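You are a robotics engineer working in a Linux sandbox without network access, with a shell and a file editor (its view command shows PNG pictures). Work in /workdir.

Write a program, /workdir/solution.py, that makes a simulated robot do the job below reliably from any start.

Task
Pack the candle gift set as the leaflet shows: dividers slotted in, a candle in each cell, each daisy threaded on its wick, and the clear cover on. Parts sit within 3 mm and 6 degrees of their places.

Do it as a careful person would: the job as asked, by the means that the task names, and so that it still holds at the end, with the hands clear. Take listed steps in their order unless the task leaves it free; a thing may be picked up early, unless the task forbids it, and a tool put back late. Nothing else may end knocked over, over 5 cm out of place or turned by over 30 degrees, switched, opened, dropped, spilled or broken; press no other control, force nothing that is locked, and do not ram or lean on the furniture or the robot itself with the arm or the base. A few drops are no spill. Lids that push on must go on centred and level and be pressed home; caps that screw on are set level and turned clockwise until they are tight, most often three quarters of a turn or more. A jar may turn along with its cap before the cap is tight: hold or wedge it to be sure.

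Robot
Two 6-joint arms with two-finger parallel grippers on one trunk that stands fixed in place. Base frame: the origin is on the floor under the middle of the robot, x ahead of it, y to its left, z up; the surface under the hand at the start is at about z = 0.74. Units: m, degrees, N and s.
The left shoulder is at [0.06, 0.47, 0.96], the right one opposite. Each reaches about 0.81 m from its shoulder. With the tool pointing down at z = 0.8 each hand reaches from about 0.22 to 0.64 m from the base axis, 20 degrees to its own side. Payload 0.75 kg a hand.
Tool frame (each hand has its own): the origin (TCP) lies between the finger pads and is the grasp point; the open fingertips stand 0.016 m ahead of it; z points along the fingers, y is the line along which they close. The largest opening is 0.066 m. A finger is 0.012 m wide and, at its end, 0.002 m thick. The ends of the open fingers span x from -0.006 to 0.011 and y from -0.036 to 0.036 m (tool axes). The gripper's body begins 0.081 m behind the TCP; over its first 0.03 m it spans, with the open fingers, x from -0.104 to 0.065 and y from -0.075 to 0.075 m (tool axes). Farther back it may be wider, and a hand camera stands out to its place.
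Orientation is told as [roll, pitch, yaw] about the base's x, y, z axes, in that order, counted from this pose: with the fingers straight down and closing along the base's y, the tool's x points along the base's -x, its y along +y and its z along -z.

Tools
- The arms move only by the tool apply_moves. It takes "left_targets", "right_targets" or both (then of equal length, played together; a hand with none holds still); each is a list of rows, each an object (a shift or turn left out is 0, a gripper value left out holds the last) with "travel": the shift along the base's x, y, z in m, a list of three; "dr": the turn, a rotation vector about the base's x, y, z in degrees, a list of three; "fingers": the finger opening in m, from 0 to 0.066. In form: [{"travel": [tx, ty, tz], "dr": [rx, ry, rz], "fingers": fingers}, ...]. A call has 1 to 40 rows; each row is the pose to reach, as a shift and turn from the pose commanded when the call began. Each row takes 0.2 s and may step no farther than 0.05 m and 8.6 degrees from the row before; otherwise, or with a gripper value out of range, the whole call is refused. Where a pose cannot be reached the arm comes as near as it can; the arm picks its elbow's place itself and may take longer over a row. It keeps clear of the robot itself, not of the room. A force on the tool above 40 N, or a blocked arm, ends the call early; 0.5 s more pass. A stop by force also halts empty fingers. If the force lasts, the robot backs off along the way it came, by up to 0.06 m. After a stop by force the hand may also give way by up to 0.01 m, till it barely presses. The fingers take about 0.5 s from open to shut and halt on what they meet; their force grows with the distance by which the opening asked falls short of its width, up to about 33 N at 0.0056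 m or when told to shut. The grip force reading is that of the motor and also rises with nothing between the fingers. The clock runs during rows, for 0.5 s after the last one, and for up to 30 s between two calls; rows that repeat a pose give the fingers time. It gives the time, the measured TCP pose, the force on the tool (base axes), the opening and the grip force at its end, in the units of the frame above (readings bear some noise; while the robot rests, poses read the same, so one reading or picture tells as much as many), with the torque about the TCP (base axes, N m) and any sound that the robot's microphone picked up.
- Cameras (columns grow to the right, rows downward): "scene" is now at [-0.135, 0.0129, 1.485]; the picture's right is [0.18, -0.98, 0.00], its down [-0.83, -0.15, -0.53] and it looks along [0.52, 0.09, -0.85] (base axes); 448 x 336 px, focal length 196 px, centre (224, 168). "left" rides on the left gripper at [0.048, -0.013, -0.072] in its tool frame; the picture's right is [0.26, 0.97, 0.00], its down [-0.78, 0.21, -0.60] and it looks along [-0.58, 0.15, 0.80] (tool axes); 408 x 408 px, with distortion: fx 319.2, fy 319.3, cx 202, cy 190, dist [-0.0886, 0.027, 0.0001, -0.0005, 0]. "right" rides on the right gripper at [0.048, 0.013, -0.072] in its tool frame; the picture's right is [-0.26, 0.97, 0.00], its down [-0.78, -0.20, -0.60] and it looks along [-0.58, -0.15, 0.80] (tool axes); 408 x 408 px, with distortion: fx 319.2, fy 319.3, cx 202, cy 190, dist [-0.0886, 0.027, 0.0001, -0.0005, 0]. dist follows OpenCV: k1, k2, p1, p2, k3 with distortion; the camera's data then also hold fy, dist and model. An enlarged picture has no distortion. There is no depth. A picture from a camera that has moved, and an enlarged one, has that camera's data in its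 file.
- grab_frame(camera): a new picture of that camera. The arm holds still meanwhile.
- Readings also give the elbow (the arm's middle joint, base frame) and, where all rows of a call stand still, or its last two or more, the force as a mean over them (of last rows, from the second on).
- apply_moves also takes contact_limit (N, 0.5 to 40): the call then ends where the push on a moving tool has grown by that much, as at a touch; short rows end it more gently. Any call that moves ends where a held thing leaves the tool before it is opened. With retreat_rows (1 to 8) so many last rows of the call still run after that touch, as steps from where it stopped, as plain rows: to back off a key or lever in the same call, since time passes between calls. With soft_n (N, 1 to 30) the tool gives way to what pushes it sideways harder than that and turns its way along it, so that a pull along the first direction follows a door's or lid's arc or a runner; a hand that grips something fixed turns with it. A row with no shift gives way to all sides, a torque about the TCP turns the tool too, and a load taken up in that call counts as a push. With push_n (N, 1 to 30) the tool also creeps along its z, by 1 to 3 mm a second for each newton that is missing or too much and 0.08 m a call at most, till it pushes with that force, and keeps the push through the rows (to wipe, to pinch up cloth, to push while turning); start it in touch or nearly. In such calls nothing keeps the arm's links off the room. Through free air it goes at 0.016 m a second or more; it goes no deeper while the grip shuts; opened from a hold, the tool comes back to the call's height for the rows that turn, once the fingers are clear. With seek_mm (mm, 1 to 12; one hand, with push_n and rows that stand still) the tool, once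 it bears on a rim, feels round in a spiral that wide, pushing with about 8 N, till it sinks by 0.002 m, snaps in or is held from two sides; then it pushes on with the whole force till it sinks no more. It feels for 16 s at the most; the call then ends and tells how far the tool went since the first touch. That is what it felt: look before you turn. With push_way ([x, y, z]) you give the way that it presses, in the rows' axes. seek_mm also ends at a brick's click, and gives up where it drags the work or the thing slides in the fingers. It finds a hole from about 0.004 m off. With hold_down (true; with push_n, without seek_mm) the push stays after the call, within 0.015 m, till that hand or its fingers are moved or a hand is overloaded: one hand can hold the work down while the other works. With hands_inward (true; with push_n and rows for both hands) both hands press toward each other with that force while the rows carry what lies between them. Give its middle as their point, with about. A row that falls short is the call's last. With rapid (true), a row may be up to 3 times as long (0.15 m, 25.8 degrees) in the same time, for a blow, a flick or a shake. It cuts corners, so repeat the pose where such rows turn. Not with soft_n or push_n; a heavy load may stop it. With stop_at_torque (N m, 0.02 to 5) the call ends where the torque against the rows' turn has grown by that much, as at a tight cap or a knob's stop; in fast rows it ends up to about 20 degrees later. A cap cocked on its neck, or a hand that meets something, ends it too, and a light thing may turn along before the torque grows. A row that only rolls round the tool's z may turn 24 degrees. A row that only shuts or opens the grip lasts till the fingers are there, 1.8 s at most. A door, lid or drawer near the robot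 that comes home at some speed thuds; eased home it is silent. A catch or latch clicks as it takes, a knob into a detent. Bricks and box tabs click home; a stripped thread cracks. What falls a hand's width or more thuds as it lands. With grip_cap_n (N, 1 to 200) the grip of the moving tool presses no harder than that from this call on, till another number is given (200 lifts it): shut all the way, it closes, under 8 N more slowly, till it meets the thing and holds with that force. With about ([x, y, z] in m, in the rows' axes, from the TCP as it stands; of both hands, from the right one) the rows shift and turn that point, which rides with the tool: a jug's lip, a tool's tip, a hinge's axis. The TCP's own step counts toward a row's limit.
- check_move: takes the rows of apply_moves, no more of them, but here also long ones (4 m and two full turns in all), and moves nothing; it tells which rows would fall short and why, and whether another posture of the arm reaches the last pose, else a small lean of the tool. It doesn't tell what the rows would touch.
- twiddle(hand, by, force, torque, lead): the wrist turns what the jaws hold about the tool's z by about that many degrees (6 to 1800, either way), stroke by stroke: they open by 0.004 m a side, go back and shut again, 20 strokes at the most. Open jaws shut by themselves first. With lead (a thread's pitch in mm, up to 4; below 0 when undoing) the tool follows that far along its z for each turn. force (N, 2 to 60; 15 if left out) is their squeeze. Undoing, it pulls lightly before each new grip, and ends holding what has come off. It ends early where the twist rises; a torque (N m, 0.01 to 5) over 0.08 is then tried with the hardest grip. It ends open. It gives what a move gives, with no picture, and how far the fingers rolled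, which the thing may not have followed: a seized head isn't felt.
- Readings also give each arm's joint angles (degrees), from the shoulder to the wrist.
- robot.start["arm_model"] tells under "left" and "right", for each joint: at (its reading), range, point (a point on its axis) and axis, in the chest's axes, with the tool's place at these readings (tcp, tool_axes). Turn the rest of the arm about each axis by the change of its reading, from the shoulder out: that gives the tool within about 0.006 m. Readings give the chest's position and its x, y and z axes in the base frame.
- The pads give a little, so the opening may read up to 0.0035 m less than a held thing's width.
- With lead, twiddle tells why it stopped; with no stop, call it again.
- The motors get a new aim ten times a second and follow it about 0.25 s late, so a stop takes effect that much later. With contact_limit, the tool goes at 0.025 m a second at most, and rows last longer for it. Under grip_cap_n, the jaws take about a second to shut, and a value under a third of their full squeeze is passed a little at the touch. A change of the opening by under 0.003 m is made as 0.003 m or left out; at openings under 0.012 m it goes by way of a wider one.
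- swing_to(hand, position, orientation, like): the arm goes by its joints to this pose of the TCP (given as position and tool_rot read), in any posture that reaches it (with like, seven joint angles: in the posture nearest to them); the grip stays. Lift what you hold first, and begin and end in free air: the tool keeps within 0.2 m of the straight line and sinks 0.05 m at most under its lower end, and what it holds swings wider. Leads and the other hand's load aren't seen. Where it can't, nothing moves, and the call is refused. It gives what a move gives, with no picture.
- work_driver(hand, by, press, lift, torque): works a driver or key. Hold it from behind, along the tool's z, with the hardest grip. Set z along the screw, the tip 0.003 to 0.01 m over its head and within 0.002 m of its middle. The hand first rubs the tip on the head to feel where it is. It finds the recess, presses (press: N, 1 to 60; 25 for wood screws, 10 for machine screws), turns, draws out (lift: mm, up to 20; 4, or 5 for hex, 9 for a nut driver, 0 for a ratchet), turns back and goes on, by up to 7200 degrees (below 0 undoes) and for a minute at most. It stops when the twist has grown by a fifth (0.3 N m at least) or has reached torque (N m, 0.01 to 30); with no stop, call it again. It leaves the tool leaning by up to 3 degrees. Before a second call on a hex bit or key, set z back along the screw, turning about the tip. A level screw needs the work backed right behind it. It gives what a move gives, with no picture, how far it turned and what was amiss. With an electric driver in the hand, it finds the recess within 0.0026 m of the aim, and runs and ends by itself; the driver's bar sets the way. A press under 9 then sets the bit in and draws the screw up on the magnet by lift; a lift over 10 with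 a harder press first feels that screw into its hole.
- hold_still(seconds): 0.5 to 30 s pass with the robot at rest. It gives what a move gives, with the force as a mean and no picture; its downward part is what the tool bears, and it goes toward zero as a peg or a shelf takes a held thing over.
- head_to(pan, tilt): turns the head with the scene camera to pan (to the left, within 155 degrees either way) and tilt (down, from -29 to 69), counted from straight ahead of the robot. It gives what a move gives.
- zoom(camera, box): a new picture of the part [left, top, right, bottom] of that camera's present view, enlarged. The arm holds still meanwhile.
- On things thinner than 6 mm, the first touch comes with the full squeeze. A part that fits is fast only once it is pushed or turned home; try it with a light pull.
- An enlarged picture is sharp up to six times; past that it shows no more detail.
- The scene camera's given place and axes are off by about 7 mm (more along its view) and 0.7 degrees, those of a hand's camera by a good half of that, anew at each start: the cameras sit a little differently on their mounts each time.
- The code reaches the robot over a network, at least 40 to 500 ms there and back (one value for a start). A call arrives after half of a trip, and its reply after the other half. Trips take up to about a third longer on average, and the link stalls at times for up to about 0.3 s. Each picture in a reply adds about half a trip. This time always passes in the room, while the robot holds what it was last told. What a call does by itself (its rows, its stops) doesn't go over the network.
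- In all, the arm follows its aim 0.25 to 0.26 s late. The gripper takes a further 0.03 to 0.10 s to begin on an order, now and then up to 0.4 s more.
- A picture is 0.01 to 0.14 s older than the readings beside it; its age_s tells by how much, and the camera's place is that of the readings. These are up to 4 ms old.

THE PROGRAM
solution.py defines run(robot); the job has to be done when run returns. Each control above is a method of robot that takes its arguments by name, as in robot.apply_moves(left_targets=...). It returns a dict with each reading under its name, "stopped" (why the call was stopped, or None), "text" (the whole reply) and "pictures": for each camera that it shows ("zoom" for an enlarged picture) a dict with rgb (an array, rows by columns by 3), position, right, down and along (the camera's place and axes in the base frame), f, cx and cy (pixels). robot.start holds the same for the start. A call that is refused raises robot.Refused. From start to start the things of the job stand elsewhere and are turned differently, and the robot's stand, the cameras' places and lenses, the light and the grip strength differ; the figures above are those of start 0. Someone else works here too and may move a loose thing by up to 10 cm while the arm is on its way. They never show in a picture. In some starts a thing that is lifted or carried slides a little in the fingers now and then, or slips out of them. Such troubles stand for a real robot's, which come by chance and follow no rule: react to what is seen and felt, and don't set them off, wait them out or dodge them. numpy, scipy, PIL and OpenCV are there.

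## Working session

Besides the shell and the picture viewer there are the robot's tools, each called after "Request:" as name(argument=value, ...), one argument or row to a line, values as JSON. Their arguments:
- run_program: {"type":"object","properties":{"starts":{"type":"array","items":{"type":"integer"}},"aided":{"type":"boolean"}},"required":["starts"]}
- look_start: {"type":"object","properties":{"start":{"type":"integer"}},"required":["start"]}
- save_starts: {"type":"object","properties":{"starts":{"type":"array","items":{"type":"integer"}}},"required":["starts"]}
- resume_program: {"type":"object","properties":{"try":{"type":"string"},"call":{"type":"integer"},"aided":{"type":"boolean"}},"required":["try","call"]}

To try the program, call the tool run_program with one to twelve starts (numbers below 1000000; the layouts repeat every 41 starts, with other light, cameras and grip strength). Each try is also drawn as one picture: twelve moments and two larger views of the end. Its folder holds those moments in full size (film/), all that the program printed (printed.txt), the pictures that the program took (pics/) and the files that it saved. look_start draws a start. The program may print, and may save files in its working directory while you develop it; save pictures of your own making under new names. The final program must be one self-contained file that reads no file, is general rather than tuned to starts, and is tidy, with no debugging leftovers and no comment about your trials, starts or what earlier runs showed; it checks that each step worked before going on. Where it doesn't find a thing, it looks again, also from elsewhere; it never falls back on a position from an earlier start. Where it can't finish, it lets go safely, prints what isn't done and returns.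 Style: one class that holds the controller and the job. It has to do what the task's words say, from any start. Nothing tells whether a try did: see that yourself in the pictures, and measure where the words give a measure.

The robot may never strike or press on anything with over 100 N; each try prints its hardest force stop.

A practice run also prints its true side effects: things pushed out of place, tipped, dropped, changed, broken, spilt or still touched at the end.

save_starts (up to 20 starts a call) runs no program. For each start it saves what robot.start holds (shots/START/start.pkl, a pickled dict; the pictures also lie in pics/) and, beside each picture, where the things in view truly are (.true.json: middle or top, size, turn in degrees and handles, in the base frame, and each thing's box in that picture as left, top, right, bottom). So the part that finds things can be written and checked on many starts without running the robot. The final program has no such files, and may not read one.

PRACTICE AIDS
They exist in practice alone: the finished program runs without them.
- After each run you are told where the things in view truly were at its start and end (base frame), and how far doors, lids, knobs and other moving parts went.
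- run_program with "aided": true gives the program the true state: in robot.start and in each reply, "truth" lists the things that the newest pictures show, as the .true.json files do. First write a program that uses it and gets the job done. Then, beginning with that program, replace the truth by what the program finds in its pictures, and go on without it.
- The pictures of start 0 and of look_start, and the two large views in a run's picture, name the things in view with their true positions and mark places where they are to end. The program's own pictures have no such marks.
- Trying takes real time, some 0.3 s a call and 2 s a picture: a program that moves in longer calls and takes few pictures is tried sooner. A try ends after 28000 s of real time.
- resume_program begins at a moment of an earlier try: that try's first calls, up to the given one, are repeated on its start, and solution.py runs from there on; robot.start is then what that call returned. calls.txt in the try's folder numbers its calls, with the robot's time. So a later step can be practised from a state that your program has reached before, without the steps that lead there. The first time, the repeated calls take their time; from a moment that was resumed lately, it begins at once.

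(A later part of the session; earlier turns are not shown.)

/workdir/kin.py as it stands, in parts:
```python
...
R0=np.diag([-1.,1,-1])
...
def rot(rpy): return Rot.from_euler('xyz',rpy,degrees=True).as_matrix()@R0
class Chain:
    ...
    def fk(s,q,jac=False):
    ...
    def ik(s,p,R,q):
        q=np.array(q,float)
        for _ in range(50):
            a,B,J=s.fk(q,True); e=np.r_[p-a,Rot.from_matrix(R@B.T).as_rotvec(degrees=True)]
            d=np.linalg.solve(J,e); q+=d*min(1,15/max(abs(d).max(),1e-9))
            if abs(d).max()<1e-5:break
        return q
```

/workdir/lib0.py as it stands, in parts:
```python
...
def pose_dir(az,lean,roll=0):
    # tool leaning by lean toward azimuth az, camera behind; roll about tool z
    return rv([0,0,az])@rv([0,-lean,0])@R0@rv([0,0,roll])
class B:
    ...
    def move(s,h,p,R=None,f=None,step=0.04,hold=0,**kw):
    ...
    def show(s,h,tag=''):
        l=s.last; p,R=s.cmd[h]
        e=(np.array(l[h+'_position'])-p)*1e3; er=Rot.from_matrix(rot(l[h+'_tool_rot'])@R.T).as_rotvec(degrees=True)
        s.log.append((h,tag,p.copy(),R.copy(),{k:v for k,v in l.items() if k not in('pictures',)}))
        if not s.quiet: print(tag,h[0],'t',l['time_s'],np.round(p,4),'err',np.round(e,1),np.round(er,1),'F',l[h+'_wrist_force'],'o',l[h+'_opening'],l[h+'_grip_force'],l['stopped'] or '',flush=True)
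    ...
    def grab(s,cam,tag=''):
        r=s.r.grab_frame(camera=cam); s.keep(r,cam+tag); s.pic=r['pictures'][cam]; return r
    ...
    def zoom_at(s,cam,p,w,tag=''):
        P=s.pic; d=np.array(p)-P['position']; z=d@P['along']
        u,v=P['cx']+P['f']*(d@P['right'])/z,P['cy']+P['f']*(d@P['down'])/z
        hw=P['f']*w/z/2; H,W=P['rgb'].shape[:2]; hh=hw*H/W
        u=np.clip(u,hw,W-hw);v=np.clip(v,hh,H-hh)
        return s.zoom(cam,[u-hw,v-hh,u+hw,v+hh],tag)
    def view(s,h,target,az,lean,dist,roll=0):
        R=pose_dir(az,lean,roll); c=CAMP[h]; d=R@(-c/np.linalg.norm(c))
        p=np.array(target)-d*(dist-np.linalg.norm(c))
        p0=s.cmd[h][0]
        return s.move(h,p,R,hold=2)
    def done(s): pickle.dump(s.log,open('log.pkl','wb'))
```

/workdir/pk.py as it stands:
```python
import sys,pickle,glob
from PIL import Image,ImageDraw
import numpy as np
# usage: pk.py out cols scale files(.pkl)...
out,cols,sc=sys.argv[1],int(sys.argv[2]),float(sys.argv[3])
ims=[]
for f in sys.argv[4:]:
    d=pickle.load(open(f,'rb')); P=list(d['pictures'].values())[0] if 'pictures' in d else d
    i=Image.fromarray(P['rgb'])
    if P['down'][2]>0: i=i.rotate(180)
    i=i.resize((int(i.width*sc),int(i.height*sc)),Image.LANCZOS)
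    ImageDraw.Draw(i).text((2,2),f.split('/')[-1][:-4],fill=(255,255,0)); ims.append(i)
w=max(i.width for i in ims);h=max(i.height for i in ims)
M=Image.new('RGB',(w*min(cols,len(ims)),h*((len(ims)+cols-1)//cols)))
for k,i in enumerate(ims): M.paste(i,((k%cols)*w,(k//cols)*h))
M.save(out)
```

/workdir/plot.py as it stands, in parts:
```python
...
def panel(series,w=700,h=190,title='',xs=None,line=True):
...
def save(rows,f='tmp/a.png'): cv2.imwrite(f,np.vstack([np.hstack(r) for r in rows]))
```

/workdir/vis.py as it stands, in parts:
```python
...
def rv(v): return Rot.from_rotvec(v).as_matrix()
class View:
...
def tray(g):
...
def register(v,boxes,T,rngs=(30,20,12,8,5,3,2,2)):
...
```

View /workdir/tmp/a.png

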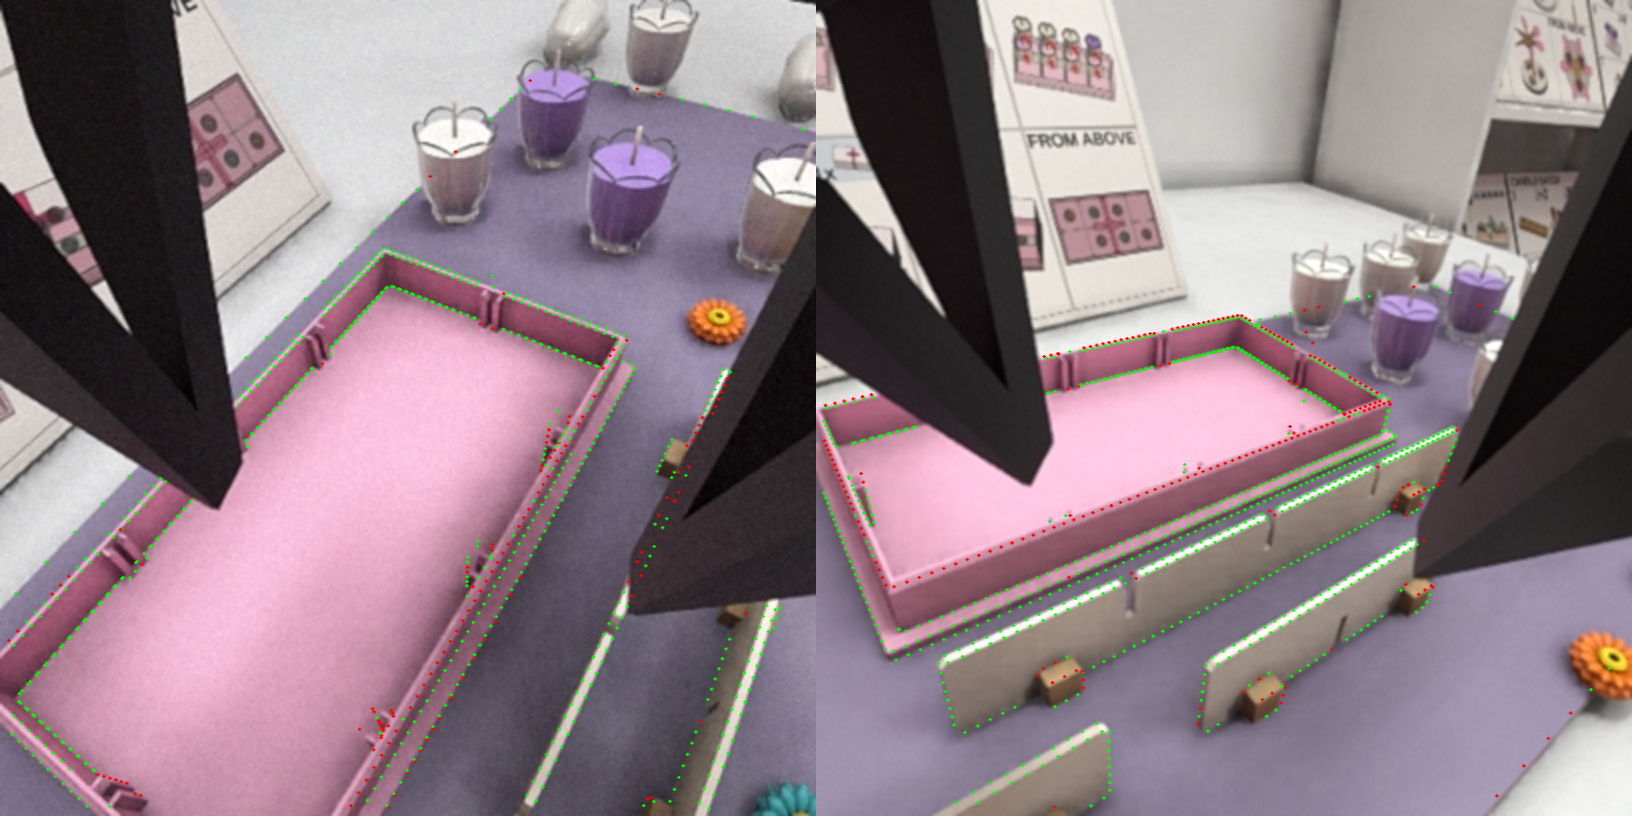

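```bash
cd /workdir; cat > an4.py <<'E'
import pickle,glob,sys
from vis import *
import kin
from scipy.optimize import least_squares
np.set_printoptions(linewidth=200,suppress=True,precision=2)
V,g=pickle.load(open('tmp/V2.pk','rb'))
g.update(Lo=.253,Wo=.129,tw=.0025,H=.0268,tf=.005,zf=.00499,rd=.004,rh=.024,bx0=-.219,bx1=.099,by=.399,xl=-.107,xs=-.148,dt=.003,dh=.034,sw=.012,sd=.006,sh=.012,sl=.09,ss=.04,Ls=.122,Lf=.265,Wf=.141)
boxes=tray(g)
for v in V: v.res=register(v,boxes,v.T,(4,3,2,2))
print(np.mean([np.mean(abs(v.res[3])<.6) for v in V]))
pickle.dump((V,g),open('tmp/V3.pk','wb'))
E
python3 an4.py
cat > an5.py <<'E'
import pickle,glob,sys
from vis import *
import kin
from scipy.optimize import least_squares
np.set_printoptions(linewidth=200,suppress=True,precision=2)
V,g=pickle.load(open('tmp/V3.pk','rb'))
for run in ('008_start3','008_start10'):
  st=pickle.load(open(f'runs/{run}/start.pk','rb'))
  for h in ('left',):
    C=kin.Chain(st['arm_model'][h],np.array(st['chest position']))
    W=[v for v in V if run in v.name and h in v.name]
    P=st['pictures'][h]; v0=View(P); Rt=kin.rot(st[h+'_tool_rot']); Rm=Rt.T@v0.R0; pm=Rt.T@(v0.t0-st[h+'_position'])
    print(run,h,'mount',pm*1e3)
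    prev=None
    for v in W:
        qj=np.array(v.d['last'][h+'_joint angles'])[[0,1,3,4,5,6]]
        Ra=v.R0@Rm.T; pa=v.t0-Ra@pm; Rb=v.R@Rm.T; pb=v.t-Rb@pm
        qa=C.ik(pa,Ra,qj); qb=C.ik(pb,Rb,qj); v.qa=qa
        print(np.round(qa).astype(int),'dir',''.join('+' if x>0 else '-' for x in qa-(prev if prev is not None else qa)),'dq',qb-qa,'dp',np.round((pb-pa)*1e3,1),'dRtool',Rot.from_matrix(Ra.T@Rb).as_rotvec(degrees=True),'%.2f'%np.mean(abs(v.res[3])<.6)); prev=qa
E
python3 an5.py
```

```text
0.8119947274980845
008_start3 left mount [ 48.06 -12.52 -72.09]
[37 31 80  0 77 -1] dir ------ dq [-0.39  0.48 -1.55 -0.79  2.98  0.02] dp [1.3 6.3 4.5] dRtool [-0.68  1.92 -0.26] 0.85
[49 32 75  5 51 99] dir ++-+-+ dq [ 0.23  0.33 -1.02 -1.15  2.38  0.83] dp [-1.8  2.8 -0.1] dRtool [-1.57 -1.05  0.13] 0.83
[ 40  28  80  -3  70 -32] dir --+-+- dq [-0.58  0.88 -2.09 -0.5   3.28 -0.43] dp [2.9 6.4 3. ] dRtool [ 0.7   2.05 -0.06] 0.84
[35 25 94  8 54 31] dir --++-+ dq [-0.35  0.27 -1.3  -0.43  3.25 -0.16] dp [-1.3  4.9  3.1] dRtool [-1.39  1.72  0.17] 0.79
[ 28  35  77   9  54 -99] dir -+-+-- dq [-0.05  1.38 -3.22 -1.4   4.23  0.73] dp [1.8 2.9 1.3] dRtool [2.53 0.66 0.21] 0.81
[ 41  34  71  -1  75 -27] dir +---++ dq [-0.41  1.07 -2.44 -0.66  3.51 -0.04] dp [2.6 5.6 3.1] dRtool [ 0.42  2.21 -0.25] 0.86
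[ 37  23  95   1  62 -13] dir --++-+ dq [-0.39  0.51 -1.41 -0.73  2.88 -0.05] dp [1.1 5.6 2.7] dRtool [-0.19  2.08 -0.01] 0.83
[43 25 82 -1 72 31] dir ++--++ dq [-0.3   0.21 -1.15 -0.64  2.69 -0.02] dp [0.4 6.  4.1] dRtool [-1.44  1.18 -0.11] 0.88
[ 22  24  94   3  56 -93] dir --++-- dq [-0.05  1.19 -2.53 -1.2   3.57  0.45] dp [1.9 3.2 1.8] dRtool [2.27 0.91 0.17] 0.80
[ 34  37  73  -1  76 -15] dir ++--++ dq [-0.42  1.05 -2.58 -0.64  3.78 -0.07] dp [2.  5.6 4.3] dRtool [ 0.03  2.33 -0.24] 0.88
[40 28 84  0 69 -1] dir +-++-+ dq [-0.4   0.51 -1.62 -0.63  3.18 -0.04] dp [1.1 6.1 3.9] dRtool [-0.56  2.07 -0.16] 0.83
[50 50 42  0 92 66] dir ++--++ dq [ 0.05  0.1  -0.88 -1.    2.23  0.5 ] dp [-0.7  5.5  4.1] dRtool [-1.74 -0.33 -0.52] 0.89
[ 48  46  58  -3  74 103] dir --+--+ dq [ 0.36  0.35 -1.09 -1.34  2.28  0.89] dp [-1.4  3.2  2.3] dRtool [-1.18 -1.62 -0.23] 0.81
[41 26 88  6 54 88] dir --++-- dq [ 0.18  0.21 -0.84 -1.13  2.28  0.74] dp [-2.   3.2  0.9] dRtool [-1.68 -0.8   0.14] 0.82
[ 33  10 121  20  31 -41] dir --++-- dq [-0.73  0.55 -1.02 -0.05  2.8  -1.08] dp [-1.   3.5 -1.3] dRtool [1.38 1.68 0.53] 0.76
[ 45  18 105  -5  34  80] dir ++--++ dq [ 0.1   0.02 -0.37 -0.71  1.92  0.25] dp [-2.   3.5 -0.4] dRtool [-1.6  -0.11  0.41] 0.82
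[ 26   0 135  17  26 -34] dir --++-- dq [-0.89  0.44 -0.91  0.24  2.81 -1.61] dp [-1.7  3.3 -0.8] dRtool [1.23 1.79 0.63] 0.75
[ 42  20 100   0  50   0] dir ++--++ dq [-0.51  0.22 -0.92 -0.34  2.6  -0.47] dp [0.5 6.2 1.5] dRtool [-0.34  1.91  0.18] 0.78
[ 39   4 125  10  33 -23] dir --++-- dq [-0.95  0.38 -0.83  0.39  2.62 -1.66] dp [-0.   5.3 -0.7] dRtool [0.82 1.87 0.48] 0.80
[ 33  23  96   3  52 -18] dir -+--++ dq [-0.47  0.57 -1.6  -0.49  3.21 -0.3 ] dp [0.6 5.4 2. ] dRtool [0.28 2.19 0.16] 0.86
[ 28  16 104   5  55 -34] dir --+++- dq [-0.44  0.74 -1.64 -0.77  3.04 -0.16] dp [0.9 5.1 1.7] dRtool [0.66 2.1  0.2 ] 0.81
[ 57  28  84 -13  61  61] dir ++--++ dq [-0.05 -0.22 -0.11 -0.83  1.67  0.21] dp [0.4 5.9 2.5] dRtool [-1.56 -0.01  0.06] 0.80
[39 37 63  4 94 18] dir -+-++- dq [-0.28  0.62 -1.83 -0.87  3.04  0.32] dp [1.1 6.  5.2] dRtool [-1.33  1.48 -0.59] 0.85
[ 43  42  52  -2  96 -14] dir ++--+- dq [-0.41  1.65 -3.75 -0.75  4.23  0.1 ] dp [3.  5.6 5.3] dRtool [-0.11  2.24 -0.68] 0.84
[ 43  32  82  -7  59 -35] dir --+--- dq [-0.47  0.86 -2.15 -0.37  3.37 -0.49] dp [3.1 5.3 2.4] dRtool [0.89 2.   0.07] 0.82
[50 40 66  0 74 34] dir ++-+++ dq [-0.14  0.14 -0.87 -0.76  2.37  0.27] dp [0.2 5.7 3.3] dRtool [-1.53  0.94 -0.22] 0.77
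008_start10 left mount [ 48.89 -12.52 -72.2 ]
[42 38 68  1 82  4] dir ------ dq [ 0.42 -2.83  3.41  0.97 -2.1   0.95] dp [-8.9 -1.2  7.6] dRtool [ 1.01 -1.44 -0.7 ] 0.86
[ 52  41  59   2  58 104] dir ++-+-+ dq [ 0.7  -0.94  0.04  0.76 -0.94  1.32] dp [-5.5 -8.6 11.2] dRtool [ 1.51  1.35 -1.06] 0.82
[ 44  35  68  -3  75 -28] dir --+-+- dq [ 0.01 -3.02  3.98  0.67 -2.63  0.72] dp [-6.6  3.   6.7] dRtool [-0.2  -1.78 -0.84] 0.83
[40 31 85  6 57 37] dir --++-+ dq [ 0.76 -2.21  2.16  0.98 -1.47  1.29] dp [-8.7 -4.6  9. ] dRtool [ 1.61 -0.59 -1.09] 0.79
[ 33  40  67   6  58 -92] dir -+--+- dq [-0.84 -2.99  4.35  0.61 -3.66 -0.2 ] dp [0.3 8.7 7.8] dRtool [-2.41 -0.09 -1.07] 0.81
[ 46  42  56  -1  82 -23] dir ++--++ dq [ 0.12 -3.31  4.75  0.68 -3.08  0.77] dp [-7.1  2.2  6.4] dRtool [-0.01 -1.78 -0.73] 0.81
[42 29 85  1 66 -7] dir --++-+ dq [ 0.39 -2.84  3.51  0.73 -2.39  1.06] dp [-9.   0.9  6.5] dRtool [ 0.45 -1.78 -0.99] 0.84
[47 33 69 -1 77 35] dir ++--++ dq [ 0.84 -2.29  2.58  1.   -1.85  1.34] dp [-10.6  -4.5   7. ] dRtool [ 1.72 -0.7  -0.74] 0.87
[ 28  29  89   2  58 -86] dir --++-- dq [-0.92 -2.48  3.09  0.64 -2.88 -0.23] dp [-0.6  7.1  6.4] dRtool [-2.28 -0.57 -1.05] 0.78
[ 39  44  61  -1  81 -11] dir ++--++ dq [-0.02 -2.81  3.49  1.14 -1.81  0.55] dp [-7.   0.8  8.2] dRtool [ 0.9  -1.32 -0.76] 0.89
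[44 34 72  0 73  4] dir +-++-+ dq [ 0.51 -2.67  3.21  0.8  -1.97  1.18] dp [-9.3 -0.8  7.4] dRtool [ 0.88 -1.37 -0.92] 0.83
[45 32 76  5 58 93] dir +-++-+ dq [ 0.72 -0.88 -0.16  1.03 -0.69  1.3 ] dp [-4.2 -9.7 10.2] dRtool [ 1.59  1.21 -1.08] 0.82
[ 39  15 113  14  32 -30] dir --++-- dq [ 0.2  -2.58  3.53  0.5  -2.99  0.87] dp [-7.1  5.7  4.4] dRtool [-0.9  -1.82 -1.24] 0.75
[50 25 94 -8 39 86] dir ++--++ dq [ 1.18 -1.49  0.98  0.62 -1.04  1.76] dp [-9.6 -7.8  8.9] dRtool [ 1.71  0.7  -1.21] 0.82
[ 35   4 129  10  26 -19] dir --++-- dq [ 0.44 -2.86  3.1  -0.16 -2.17  1.86] dp [-8.7  4.4  5.1] dRtool [-0.53 -1.81 -1.32] 0.75
[47 25 91 -1 54  5] dir ++--++ dq [ 0.73 -2.59  3.21  0.45 -2.23  1.63] dp [-10.4   0.2   6.1] dRtool [ 0.67 -1.54 -1.18] 0.82
[ 45   9 117   5  34 -12] dir --++-- dq [ 0.67 -2.73  3.11 -0.13 -2.22  2.04] dp [-9.2  3.8  5.3] dRtool [-0.22 -1.78 -1.32] 0.75
[ 38  28  89   2  56 -12] dir -+--+- dq [ 0.23 -2.8   3.39  0.67 -2.08  1.  ] dp [-8.6  2.2  7.2] dRtool [ 0.25 -1.56 -1.18] 0.84
[ 35  20  97   4  57 -27] dir --+++- dq [ 0.07 -2.85  3.3   0.49 -2.29  0.84] dp [-7.4  3.2  6.3] dRtool [-0.47 -1.81 -1.06] 0.78
[ 60  38  68 -13  68  62] dir ++--++ dq [ -4.27   6.76 -17.15   8.98  12.51  -7.03] dp [ 22.8 -11.2  20.2] dRtool [ 1.68  8.11 -1.1 ] 0.47
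[ 43  47  46   5 101  22] dir -+-++- dq [ 0.49 -3.05  4.01  1.13 -2.65  0.88] dp [-8.4 -3.5  7.7] dRtool [ 1.57 -1.12 -0.32] 0.84
[ 47  39  69  -7  65 -32] dir +-+--- dq [ 0.05 -3.04  4.37  0.45 -2.99  0.99] dp [-6.7  3.6  6.3] dRtool [-0.45 -1.67 -1.01] 0.80
[53 52 45  0 84 37] dir ++-+++ dq [ 0.87 -2.89  4.24  0.97 -3.    1.38] dp [-11.1  -5.1   6.6] dRtool [ 1.76 -0.71 -0.64] 0.82
[ 36  27  87   0  67 -24] dir --++-- dq [ 0.08 -2.87  3.37  0.6  -2.24  0.79] dp [-7.3  2.2  6.7] dRtool [-0.2  -1.81 -0.96] 0.78
[37 26 92 16 44 73] dir +-++-+ dq [ 0.66 -1.35 -0.04  0.49 -0.05  2.06] dp [-2.7 -6.7 12.8] dRtool [ 1.41  0.43 -1.54] 0.89
[46 46 48  5 94 36] dir ++--+- dq [ 0.7  -2.75  3.58  1.08 -2.59  1.13] dp [-9.2 -5.1  7.4] dRtool [ 1.82 -0.74 -0.48] 0.82
```

```bash
cd /workdir; cat > an6.py <<'E'
import pickle,glob,sys
from vis import *
import kin
from scipy.optimize import least_squares
np.set_printoptions(linewidth=200,suppress=True,precision=2)
V,g=pickle.load(open('tmp/V3.pk','rb'))
for run in ('008_start3','008_start10'):
  st=pickle.load(open(f'runs/{run}/start.pk','rb'))
  for h in ('left','right'):
    C=kin.Chain(st['arm_model'][h],np.array(st['chest position']))
    W=[v for v in V if run in v.name and h in v.name]
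    P=st['pictures'][h]; v0=View(P); Rt=kin.rot(st[h+'_tool_rot']); Rm=Rt.T@v0.R0; pm=Rt.T@(v0.t0-st[h+'_position'])
    prev=None
    for v in W:
        qj=np.array(v.d['last'][h+'_joint angles'])[[0,1,3,4,5,6]]
        Ra=v.R0@Rm.T; pa=v.t0-Ra@pm; v.qa=C.ik(pa,Ra,qj); v.dir=np.sign(v.qa-prev) if prev is not None else np.zeros(6); prev=v.qa
        p,R,J=C.fk(v.qa,True); com=p-0.11*R[:,2]
        Jc=J[:3]+np.cross(J[3:].T*np.pi/180,com-p).T
        v.tau=-Jc[2]*180/np.pi
    W=[v for v in W if np.mean(abs(v.res[3])<.6)>.7]
    def res(x,mode):
        out=[]
        for v in W:
            dq=x[:6].copy()
            if 'g' in mode: dq+=x[12:18]*v.tau
            if 'b' in mode: dq+=x[18:24]*v.dir
            p,R=C.fk(v.qa+dq)
            if 't' in mode: p=p+x[24:27]*1e-3
            Rc=R@kin.rv(x[9:12])@Rm; pc=p+R@(pm+x[6:9]*1e-3)
            look=np.array([0,0,0.16])
            out.append(np.r_[(pc+Rc@look-v.t-v.R@look)*1e3,Rot.from_matrix(Rc@v.R.T).as_rotvec(degrees=True)*3])
        return np.r_[np.ravel(out),x*0.02]
    for mode in ('','t','g','gb','gbt') if h=='left' else ('',):
        s=least_squares(res,np.zeros(27),args=(mode,));r=s.fun[:-27].reshape(-1,6);x=s.x
        print(run,h,mode.ljust(3),'rms mm',r[:,:3].std(0),'deg',r[:,3:].std(0)/3,'\n     dq',x[:6],'mount',x[6:12],*(('g',x[12:18]) if 'g' in mode else ()),*(('b',x[18:24]) if 'b' in mode else ()),*(('t',x[24:]) if 't' in mode else ()))
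E
python3 an6.py
```

```text
008_start3 left     rms mm [0.62 0.56 0.99] deg [0.12 0.14 0.05] 
     dq [ 0.06  0.91 -1.38 -1.17  2.31 -0.55] mount [ 1.26  1.63 -3.92  0.48  0.08 -1.1 ]
008_start3 left t   rms mm [0.24 0.33 0.4 ] deg [0.08 0.14 0.05] 
     dq [ 0.28  0.02 -0.32 -1.11  2.25 -0.44] mount [ 1.93  1.42 -4.25  0.45 -0.   -1.19] t [ 5.3  -1.53 -2.54]
008_start3 left g   rms mm [0.38 0.43 0.54] deg [0.14 0.18 0.05] 
     dq [ 0.02  1.85 -1.04 -1.08  2.33 -0.6 ] mount [ 1.48  1.6  -4.7   0.41 -0.   -1.08] g [-0.   -1.58 -1.71 -4.58  1.79  0.3 ]
008_start3 left gb  rms mm [0.38 0.43 0.51] deg [0.14 0.18 0.05] 
     dq [ 0.02  1.88 -1.2  -1.08  2.32 -0.61] mount [ 1.55  1.58 -4.89  0.4  -0.01 -1.08] g [-0.   -1.58 -1.18 -3.73  1.62  0.25] b [-0.01 -0.01  0.02  0.    0.01  0.  ]
008_start3 left gbt rms mm [0.22 0.29 0.36] deg [0.07 0.14 0.06] 
     dq [ 0.29 -0.31  0.05 -1.1   2.32 -0.45] mount [ 1.89  1.45 -3.94  0.44 -0.01 -1.21] g [ 0.    0.46 -1.15  6.04  0.1   0.18] b [ 0.01 -0.02 -0.01  0.01 -0.02  0.01] t [ 5.6  -1.74 -2.91]
008_start3 right     rms mm [0.23 0.15 0.24] deg [0.01 0.07 0.02] 
     dq [-0.52 -0.49  0.05  1.84  0.3  -2.61] mount [ 1.03 -3.85 -0.56 -0.34 -0.23  0.88]
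008_start10 left     rms mm [0.59 0.74 0.73] deg [0.09 0.22 0.06] 
     dq [-0.03 -0.97  1.3   1.02 -2.12  0.73] mount [ 8.22 -3.21 -5.3  -0.24  0.24  0.25]
008_start10 left t   rms mm [0.29 0.3  0.48] deg [0.08 0.2  0.07] 
     dq [-0.39 -0.13 -0.01  1.05 -1.78  0.48] mount [ 7.75 -2.95 -7.   -0.25  0.35  0.34] t [-5.9   0.8  -0.99]
008_start10 left g   rms mm [0.47 0.58 0.54] deg [0.1  0.21 0.06] 
     dq [-0.02 -1.75  0.78  1.01 -2.15  0.79] mount [ 7.98 -3.2  -4.1  -0.21  0.35  0.27] g [ 0.    1.07  2.43 11.83 -1.45 -0.41]
008_start10 left gb  rms mm [0.41 0.48 0.51] deg [0.1  0.21 0.06] 
     dq [-0.03 -1.85  1.28  0.99 -2.19  0.81] mount [ 7.83 -3.29 -4.12 -0.2   0.35  0.3 ] g [-0.    1.19  0.97 10.77 -1.87 -0.17] b [ 0.02 -0.07 -0.13  0.02 -0.07  0.05]
008_start10 left gbt rms mm [0.27 0.23 0.47] deg [0.08 0.19 0.07] 
     dq [-0.39 -0.4   0.39  1.05 -1.8   0.47] mount [ 7.76 -2.98 -7.08 -0.25  0.35  0.32] g [-0.    0.24 -0.8   3.76 -1.34 -0.24] b [ 0.01 -0.04 -0.06  0.01 -0.04  0.03] t [-5.41  0.41 -1.42]
008_start10 right     rms mm [0.25 0.17 0.34] deg [0.04 0.13 0.04] 
     dq [-0.89 -0.23  0.02  2.71  0.39  1.99] mount [-2.06  1.83 -6.78 -0.03  0.28 -0.03]
```

```bash
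cd /workdir; cat lib0.py > solution.py; cat >> solution.py <<'E'
def run(robot):
    b=B(robot); b.quiet=True
    pickle.dump(robot.start,open('start.pk','wb'))
    b.move('left',[0.36,0.35,1.05],[0,0,0])
    g=np.array([0.38,-0.12,1.0])
    b.move('right',g,[0,0,0])
    b.move('left',[0.38,0.2,1.12],pose_dir(-90,20))
    b.move('left',[0.38,0.13,1.08],pose_dir(-90,50),hold=2)
    b.grab('left'); b.zoom_at('left',g+[0,0,0.05],0.26,'side'); b.zoom_at('left',g+[0,0,0.015],0.1,'side2')
    b.move('right',g,[0,0,90],hold=2)
    b.grab('left'); b.zoom_at('left',g+[0,0,0.05],0.26,'front'); b.zoom_at('left',g+[0,0,0.015],0.1,'front2')
    for f in (0.044,0.027,0.012,0.0):
        b.move('right',g,[0,0,90],f=f,hold=4); b.grab('right',str(f))
    b.zoom_at('left',g+[0,0,0.015],0.1,'frontshut')
    b.move('right',[0.33,-0.42,1.05],[0,0,0],f=0.066)
    b.move('left',[0.38,0.25,1.1],pose_dir(-40,0))
    c=np.array([0.517,0.55,0.845])
    b.view('left',c,0,-25,0.26); b.grab('left'); b.zoom_at('left',c,0.09,'bowtop')
    b.view('left',c,-38,25,0.25); b.grab('left'); b.zoom_at('left',c,0.09,'bowa')
    b.move('left',[0.38,0.5,1.0],pose_dir(0,0))
    b.view('left',c,52,25,0.25); b.grab('left'); b.zoom_at('left',c,0.09,'bowb')
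    b.move('left',[0.38,0.4,1.0],pose_dir(0,0))
    b.quiet=False
    b.move('left',[0.5,0.27,0.85],pose_dir(0,0),f=0,hold=3)
    b.move('left',[0.5,0.27,0.785],pose_dir(0,0))
    for y in (0.295,0.305,0.315,0.325):
        b.move('left',[0.5,y,0.785])
    b.move('left',[0.5,0.27,0.785]);b.move('left',[0.45,0.2,0.95],f=0.066); b.grab('left')
    print([t for t in b.r.grab_frame(camera='left')['truth'] if 'tray' in t['name'] or 'board' in t['name'] or 'long' in t['name']])
    b.done()
E
```

```text
(no output)
```

Request:
run_program(
  starts=[4],
  aided=true,
)

```text
start 4: the program crashed; ended at 24 s after 20 calls; force stops 0; side effects: none; picture: runs/009_start4/film.png
truly, at the start (base frame, m): long divider middle [0.406, 0.18, 0.766], turned -90.0 degrees; short divider middle [0.365, 0.335, 0.766], turned -90.0 degrees; short divider middle [0.365, 0.18, 0.766], turned -90.0 degrees; short divider middle [0.365, 0.025, 0.766], turned -90.0 degrees; ivory tulip candle middle [0.578, -0.02, 0.783], turned -90.0 degrees; ivory tulip candle middle [0.58, -0.149, 0.783], turned -65.0 degrees; teal wax daisy middle [0.297, 0.162, 0.753], turned 93.0 degrees; ivory tulip candle middle [0.299, -0.07, 0.783], turned 172.0 degrees; lilac tulip candle middle [0.482, -0.065, 0.783], turned 80.0 degrees; lilac tulip candle middle [0.382, -0.159, 0.783], turned 84.0 degrees; ivory tulip candle middle [0.451, -0.186, 0.783], turned 59.0 degrees; ivory tulip candle middle [0.422, -0.02, 0.783], turned -90.0 degrees; teal wax daisy middle [0.319, 0.048, 0.753], turned 119.0 degrees; ivory tulip candle middle [0.422, -0.098, 0.783], turned -90.0 degrees; orange wax daisy middle [0.51, -0.118, 0.753], turned 92.0 degrees; clear cover middle [0.517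, 0.55, 0.799], turned -38.0 degrees
truly, at the end (base frame, m): long divider middle [0.406, 0.18, 0.766], turned -90.0 degrees; short divider middle [0.365, 0.335, 0.766], turned -90.0 degrees; short divider middle [0.365, 0.18, 0.766], turned -90.0 degrees; short divider middle [0.365, 0.025, 0.766], turned -90.0 degrees; ivory tulip candle middle [0.578, -0.02, 0.783], turned -90.0 degrees; ivory tulip candle middle [0.58, -0.149, 0.783], turned -65.0 degrees; teal wax daisy middle [0.297, 0.162, 0.753], turned 93.0 degrees; ivory tulip candle middle [0.299, -0.07, 0.783], turned 172.0 degrees; lilac tulip candle middle [0.482, -0.065, 0.783], turned 80.0 degrees; lilac tulip candle middle [0.382, -0.159, 0.783], turned 84.0 degrees; ivory tulip candle middle [0.451, -0.186, 0.783], turned 59.0 degrees; ivory tulip candle middle [0.422, -0.02, 0.783], turned -90.0 degrees; teal wax daisy middle [0.319, 0.048, 0.753], turned 119.0 degrees; ivory tulip candle middle [0.422, -0.098, 0.783], turned -90.0 degrees; orange wax daisy middle [0.51, -0.118, 0.753], turned 92.0 degrees; clear cover middle [0.517, 0.55, 0.799], turned -38.0 degrees
Traceback (most recent call last):
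  File "solution.py", line 69, in run
    b.zoom_at('left',g+[0,0,0.015],0.1,'frontshut')
    ~~~~~~~~~^^^^^^^^^^^^^^^^^^^^^^^^^^^^^^^^^^^^^^
  File "solution.py", line 49, in zoom_at
    return s.zoom(cam,[u-hw,v-hh,u+hw,v+hh],tag)
           ~~~~~~^^^^^^^^^^^^^^^^^^^^^^^^^^^^^^^
  File "solution.py", line 43, in zoom
    r=s.r.zoom(camera=cam,box=[float(b) for b in box]); s.keep(r,'z'+cam+tag); return r
Refused: -7.571917180891319 is not a number from 0 to 408
```

```bash
cd /workdir; python3 pk.py tmp/a.png 4 1 runs/009_start4/0*_z*.pkl runs/009_start4/0*right0*.pkl
```

```text
(no output)
```

View /workdir/tmp/a.png

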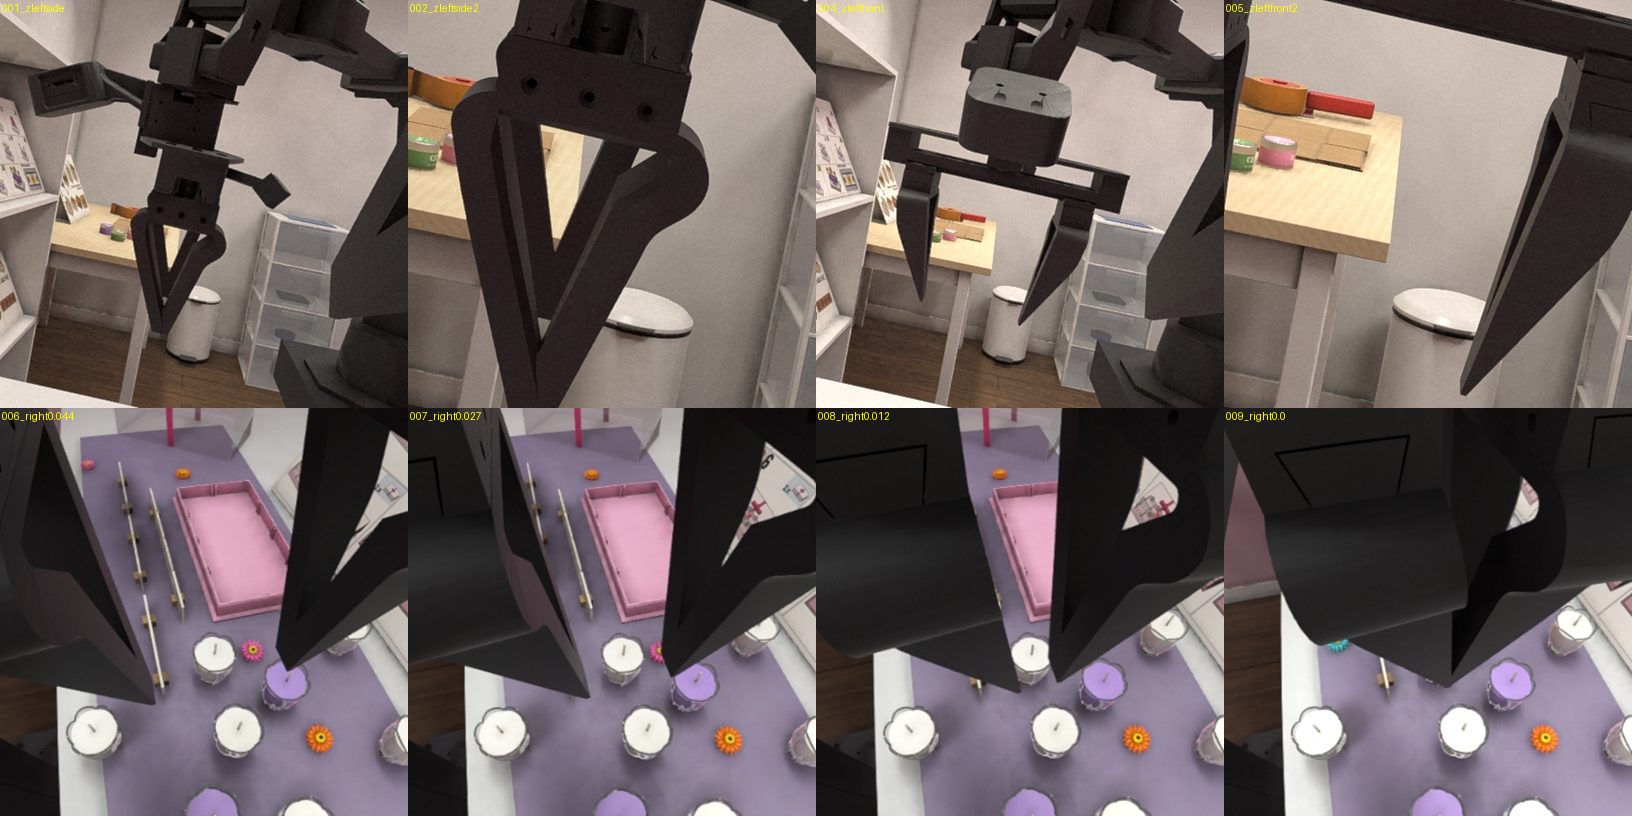

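```bash
cd /workdir; python3 - <<'E'
s=open('solution.py').read()
a=s.index("    g=np.array([0.38"); b=s.index("    b.move('right',[0.33,-0.42,1.05],[0,0,0],f=0.066)")
open('solution.py','w').write(s[:a]+s[b:])
E
```

```text
(no output)
```

Request:
run_program(
  starts=[4],
  aided=true,
)

```text
start 4: the program ran to its end; ended at 32 s after 24 calls; force stops 0; side effects: none; picture: runs/010_start4/film.png
truly, at the start (base frame, m): long divider middle [0.406, 0.18, 0.766], turned -90.0 degrees; short divider middle [0.365, 0.335, 0.766], turned -90.0 degrees; short divider middle [0.365, 0.18, 0.766], turned -90.0 degrees; short divider middle [0.365, 0.025, 0.766], turned -90.0 degrees; ivory tulip candle middle [0.578, -0.02, 0.783], turned -90.0 degrees; ivory tulip candle middle [0.58, -0.149, 0.783], turned -65.0 degrees; teal wax daisy middle [0.297, 0.162, 0.753], turned 93.0 degrees; ivory tulip candle middle [0.299, -0.07, 0.783], turned 172.0 degrees; lilac tulip candle middle [0.482, -0.065, 0.783], turned 80.0 degrees; lilac tulip candle middle [0.382, -0.159, 0.783], turned 84.0 degrees; ivory tulip candle middle [0.451, -0.186, 0.783], turned 59.0 degrees; ivory tulip candle middle [0.422, -0.02, 0.783], turned -90.0 degrees; teal wax daisy middle [0.319, 0.048, 0.753], turned 119.0 degrees; ivory tulip candle middle [0.422, -0.098, 0.783], turned -90.0 degrees; orange wax daisy middle [0.51, -0.118, 0.753], turned 92.0 degrees; clear cover middle [0.517, 0.55, 0.799], turned -38.0 degrees
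truly, at the end (base frame, m): long divider middle [0.406, 0.18, 0.766], turned -90.0 degrees; short divider middle [0.365, 0.335, 0.766], turned -90.0 degrees; short divider middle [0.365, 0.18, 0.766], turned -90.0 degrees; short divider middle [0.365, 0.025, 0.766], turned -90.0 degrees; ivory tulip candle middle [0.578, -0.02, 0.783], turned -90.0 degrees; orange wax daisy middle [0.477, 0.382, 0.753], turned -82.0 degrees; ivory tulip candle middle [0.58, -0.149, 0.783], turned -65.0 degrees; teal wax daisy middle [0.297, 0.162, 0.753], turned 93.0 degrees; ivory tulip candle middle [0.299, -0.07, 0.783], turned 172.0 degrees; lilac tulip candle middle [0.482, -0.065, 0.783], turned 80.0 degrees; lilac tulip candle middle [0.382, -0.159, 0.783], turned 84.0 degrees; ivory tulip candle middle [0.451, -0.186, 0.783], turned 59.0 degrees; ivory tulip candle middle [0.422, -0.02, 0.783], turned -90.0 degrees; teal wax daisy middle [0.319, 0.048, 0.753], turned 119.0 degrees; ivory tulip candle middle [0.422, -0.098, 0.783], turned -90.0 degrees; clear cover middle [0.517, 0.55, 0.799], turned -38.0 degrees
 l t 23.5 [0.5  0.27 0.85] err [-4.6  2.8  0.1] [ 0.3  1.2 -0.4] F [-5.3, 3.2, 1.2] o 0.0 19.6 
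 l t 24.7 [0.5   0.27  0.785] err [-0.3  1.4  6.1] [ 0.   0.4 -0.3] F [2.1, -0.2, 1.0] o 0.0 19.9 
 l t 25.7 [0.5   0.295 0.785] err [-2.6 -0.2 -4.7] [ 0.4  1.4 -0. ] F [7.6, -2.7, -2.2] o 0.0 19.4 
 l t 26.6 [0.5   0.305 0.785] err [-5.4 -6.7 -4.3] [ 0.2  1.4 -0.7] F [7.3, -4.6, -1.0] o 0.0 19.5 
 l t 27.6 [0.5   0.315 0.785] err [-5.2 -6.4 -4.2] [ 0.1  1.4 -0.6] F [6.5, -5.3, -0.1] o 0.0 19.3 
 l t 28.5 [0.5   0.325 0.785] err [-5.6 -8.5 -3.8] [ 0.   1.3 -0.7] F [6.1, -4.8, 1.1] o 0.0 19.3 
 l t 29.6 [0.5   0.27  0.785] err [-6.7  0.8 -0.3] [ 0.1  0.9 -0.6] F [-6.8, 3.7, 1.7] o 0.0 19.6 
 l t 31.4 [0.45 0.2  0.95] err [ -3.   -0.3 -14.1] [ 1.1  2.  -0.2] F [-0.2, -0.8, -3.3] o 0.066 0.1 
[{'name': 'long divider', 'centre': [0.406, 0.18, 0.766], 'size': [0.246, 0.003, 0.034], 'yaw': -90.0, 'tilt': 0, 'foot_top_z': [0.749, 0.783]}]
```

```bash
cd /workdir; python3 pk.py tmp/a.png 4 1 runs/010_start4/0*.pkl
```

```text
(no output)
```

View /workdir/tmp/a.png

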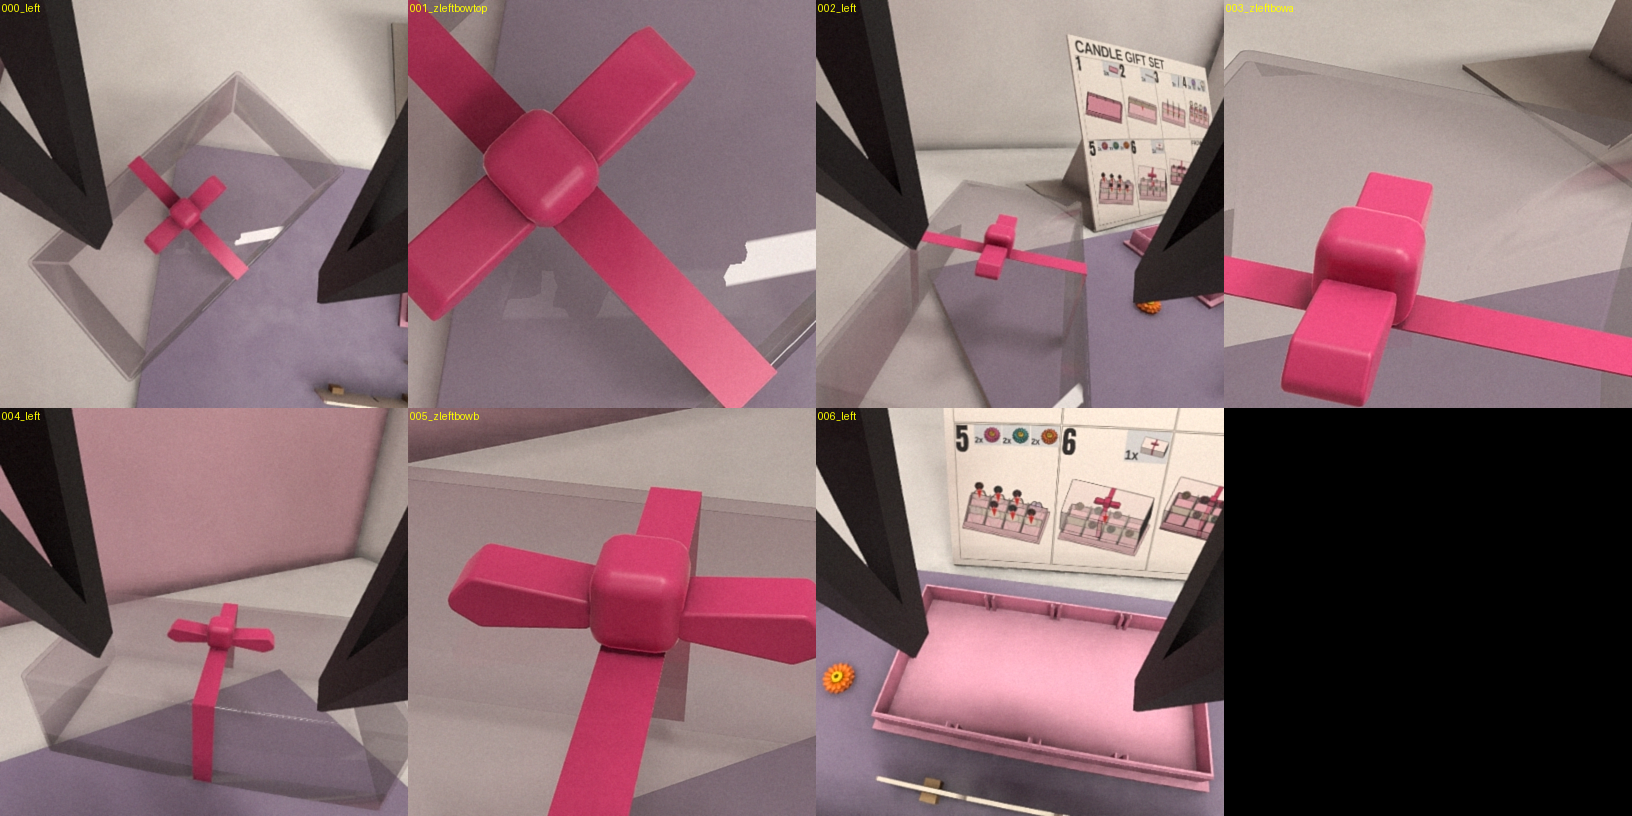

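```bash
cd /workdir; cat lib0.py kin.py > solution.py; cat >> solution.py <<'E'
def run(robot):
    b=B(robot); b.quiet=True; st=robot.start
    pickle.dump(st,open('start.pk','wb'))
    rng=np.random.default_rng(2)
    out=[]
    for h,sg in (('left',1),('right',-1)):
        C=Chain(st['arm_model'][h],np.array(st['chest position']))
        b.last=robot.swing_to(hand=h,position=[0.36,0.4*sg,1.05],orientation=[0,0,0]); b.cmd[h]=[np.array([0.36,0.4*sg,1.05]),R0.copy()]; b.show(h,'swing')
        print(b.last[h+'_position'],b.last[h+'_tool_rot'],b.last['time_s'])
    for h,sg in (('left',1),('right',-1)):
        C=Chain(st['arm_model'][h],np.array(st['chest position']))
        for p,R in (([0.5,0.12*sg,0.88],pose_dir(-40*sg,12)),([0.32,0.3*sg,0.88],pose_dir(-30*sg,0)),([0.42,0.05*sg,0.88],pose_dir(-50*sg,10,60))):
            b.move(h,p,R)
            q=C.ik(np.array(p),R,np.array(b.last[h+'_joint angles'])[[0,1,3,4,5,6]]); q0=q.copy()
            for k in range(10):
                qn=q0+np.sign(rng.normal(size=6))*rng.uniform(0.9,2.0,6)*[1,1.2,1.2,1,1,1]
                pp,RR=C.fk(qn); b.move(h,pp,RR,hold=k%2*2); out.append((h,qn,q,b.last,k%2)); q=qn
        b.move(h,[0.36,0.4*sg,1.05],[0,0,0])
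    pickle.dump(out,open('out.pk','wb'))
E
cat > an7.py <<'E'
import pickle,sys,numpy as np,glob
from kin import *
from plot import *
np.set_printoptions(linewidth=200,suppress=True,precision=2)
rows=[]
for run in sorted(glob.glob(sys.argv[1]+'*')):
  st=pickle.load(open(run+'/start.pk','rb')); out=pickle.load(open(run+'/out.pk','rb'))
  for h in ('left','right'):
    C=Chain(st['arm_model'][h],np.array(st['chest position']))
    E=[];D=[];H=[]
    prev=None
    for hh,qn,q,l,hold in out:
        if hh!=h: continue
        qr=C.ik(np.array(l[h+'_position']),rot(l[h+'_tool_rot']),qn); E.append(qn-qr); D.append(qr-prev if prev is not None else qn-q); prev=qr; H.append(hold)
    E=np.array(E);D=np.array(D);H=np.array(H); D[::10]=np.nan
    for i in range(6):
        s=''
        for k in range(3):
            e,d=E[10*k:10*k+10,i],D[10*k:10*k+10,i]; a,b=e[d>.3],e[d<-.3]
            s+='  c%5.2f b%5.2f sd%4.2f'%((a.mean()+b.mean())/2,(a.mean()-b.mean())/2,np.r_[a-a.mean(),b-b.mean()].std())
        print(run[5:],h[0],i,s) if i in(0,1,2,4) or h=='left' else 0
    if h=='left': rows.append([panel([E[H==0,i],E[H==1,i]],xs=[np.nan_to_num(D[H==0,i]),np.nan_to_num(D[H==1,i])],line=False,w=270,h=260,title=str(i)) for i in range(6)])
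save(rows)
E
```

```text
(no output)
```

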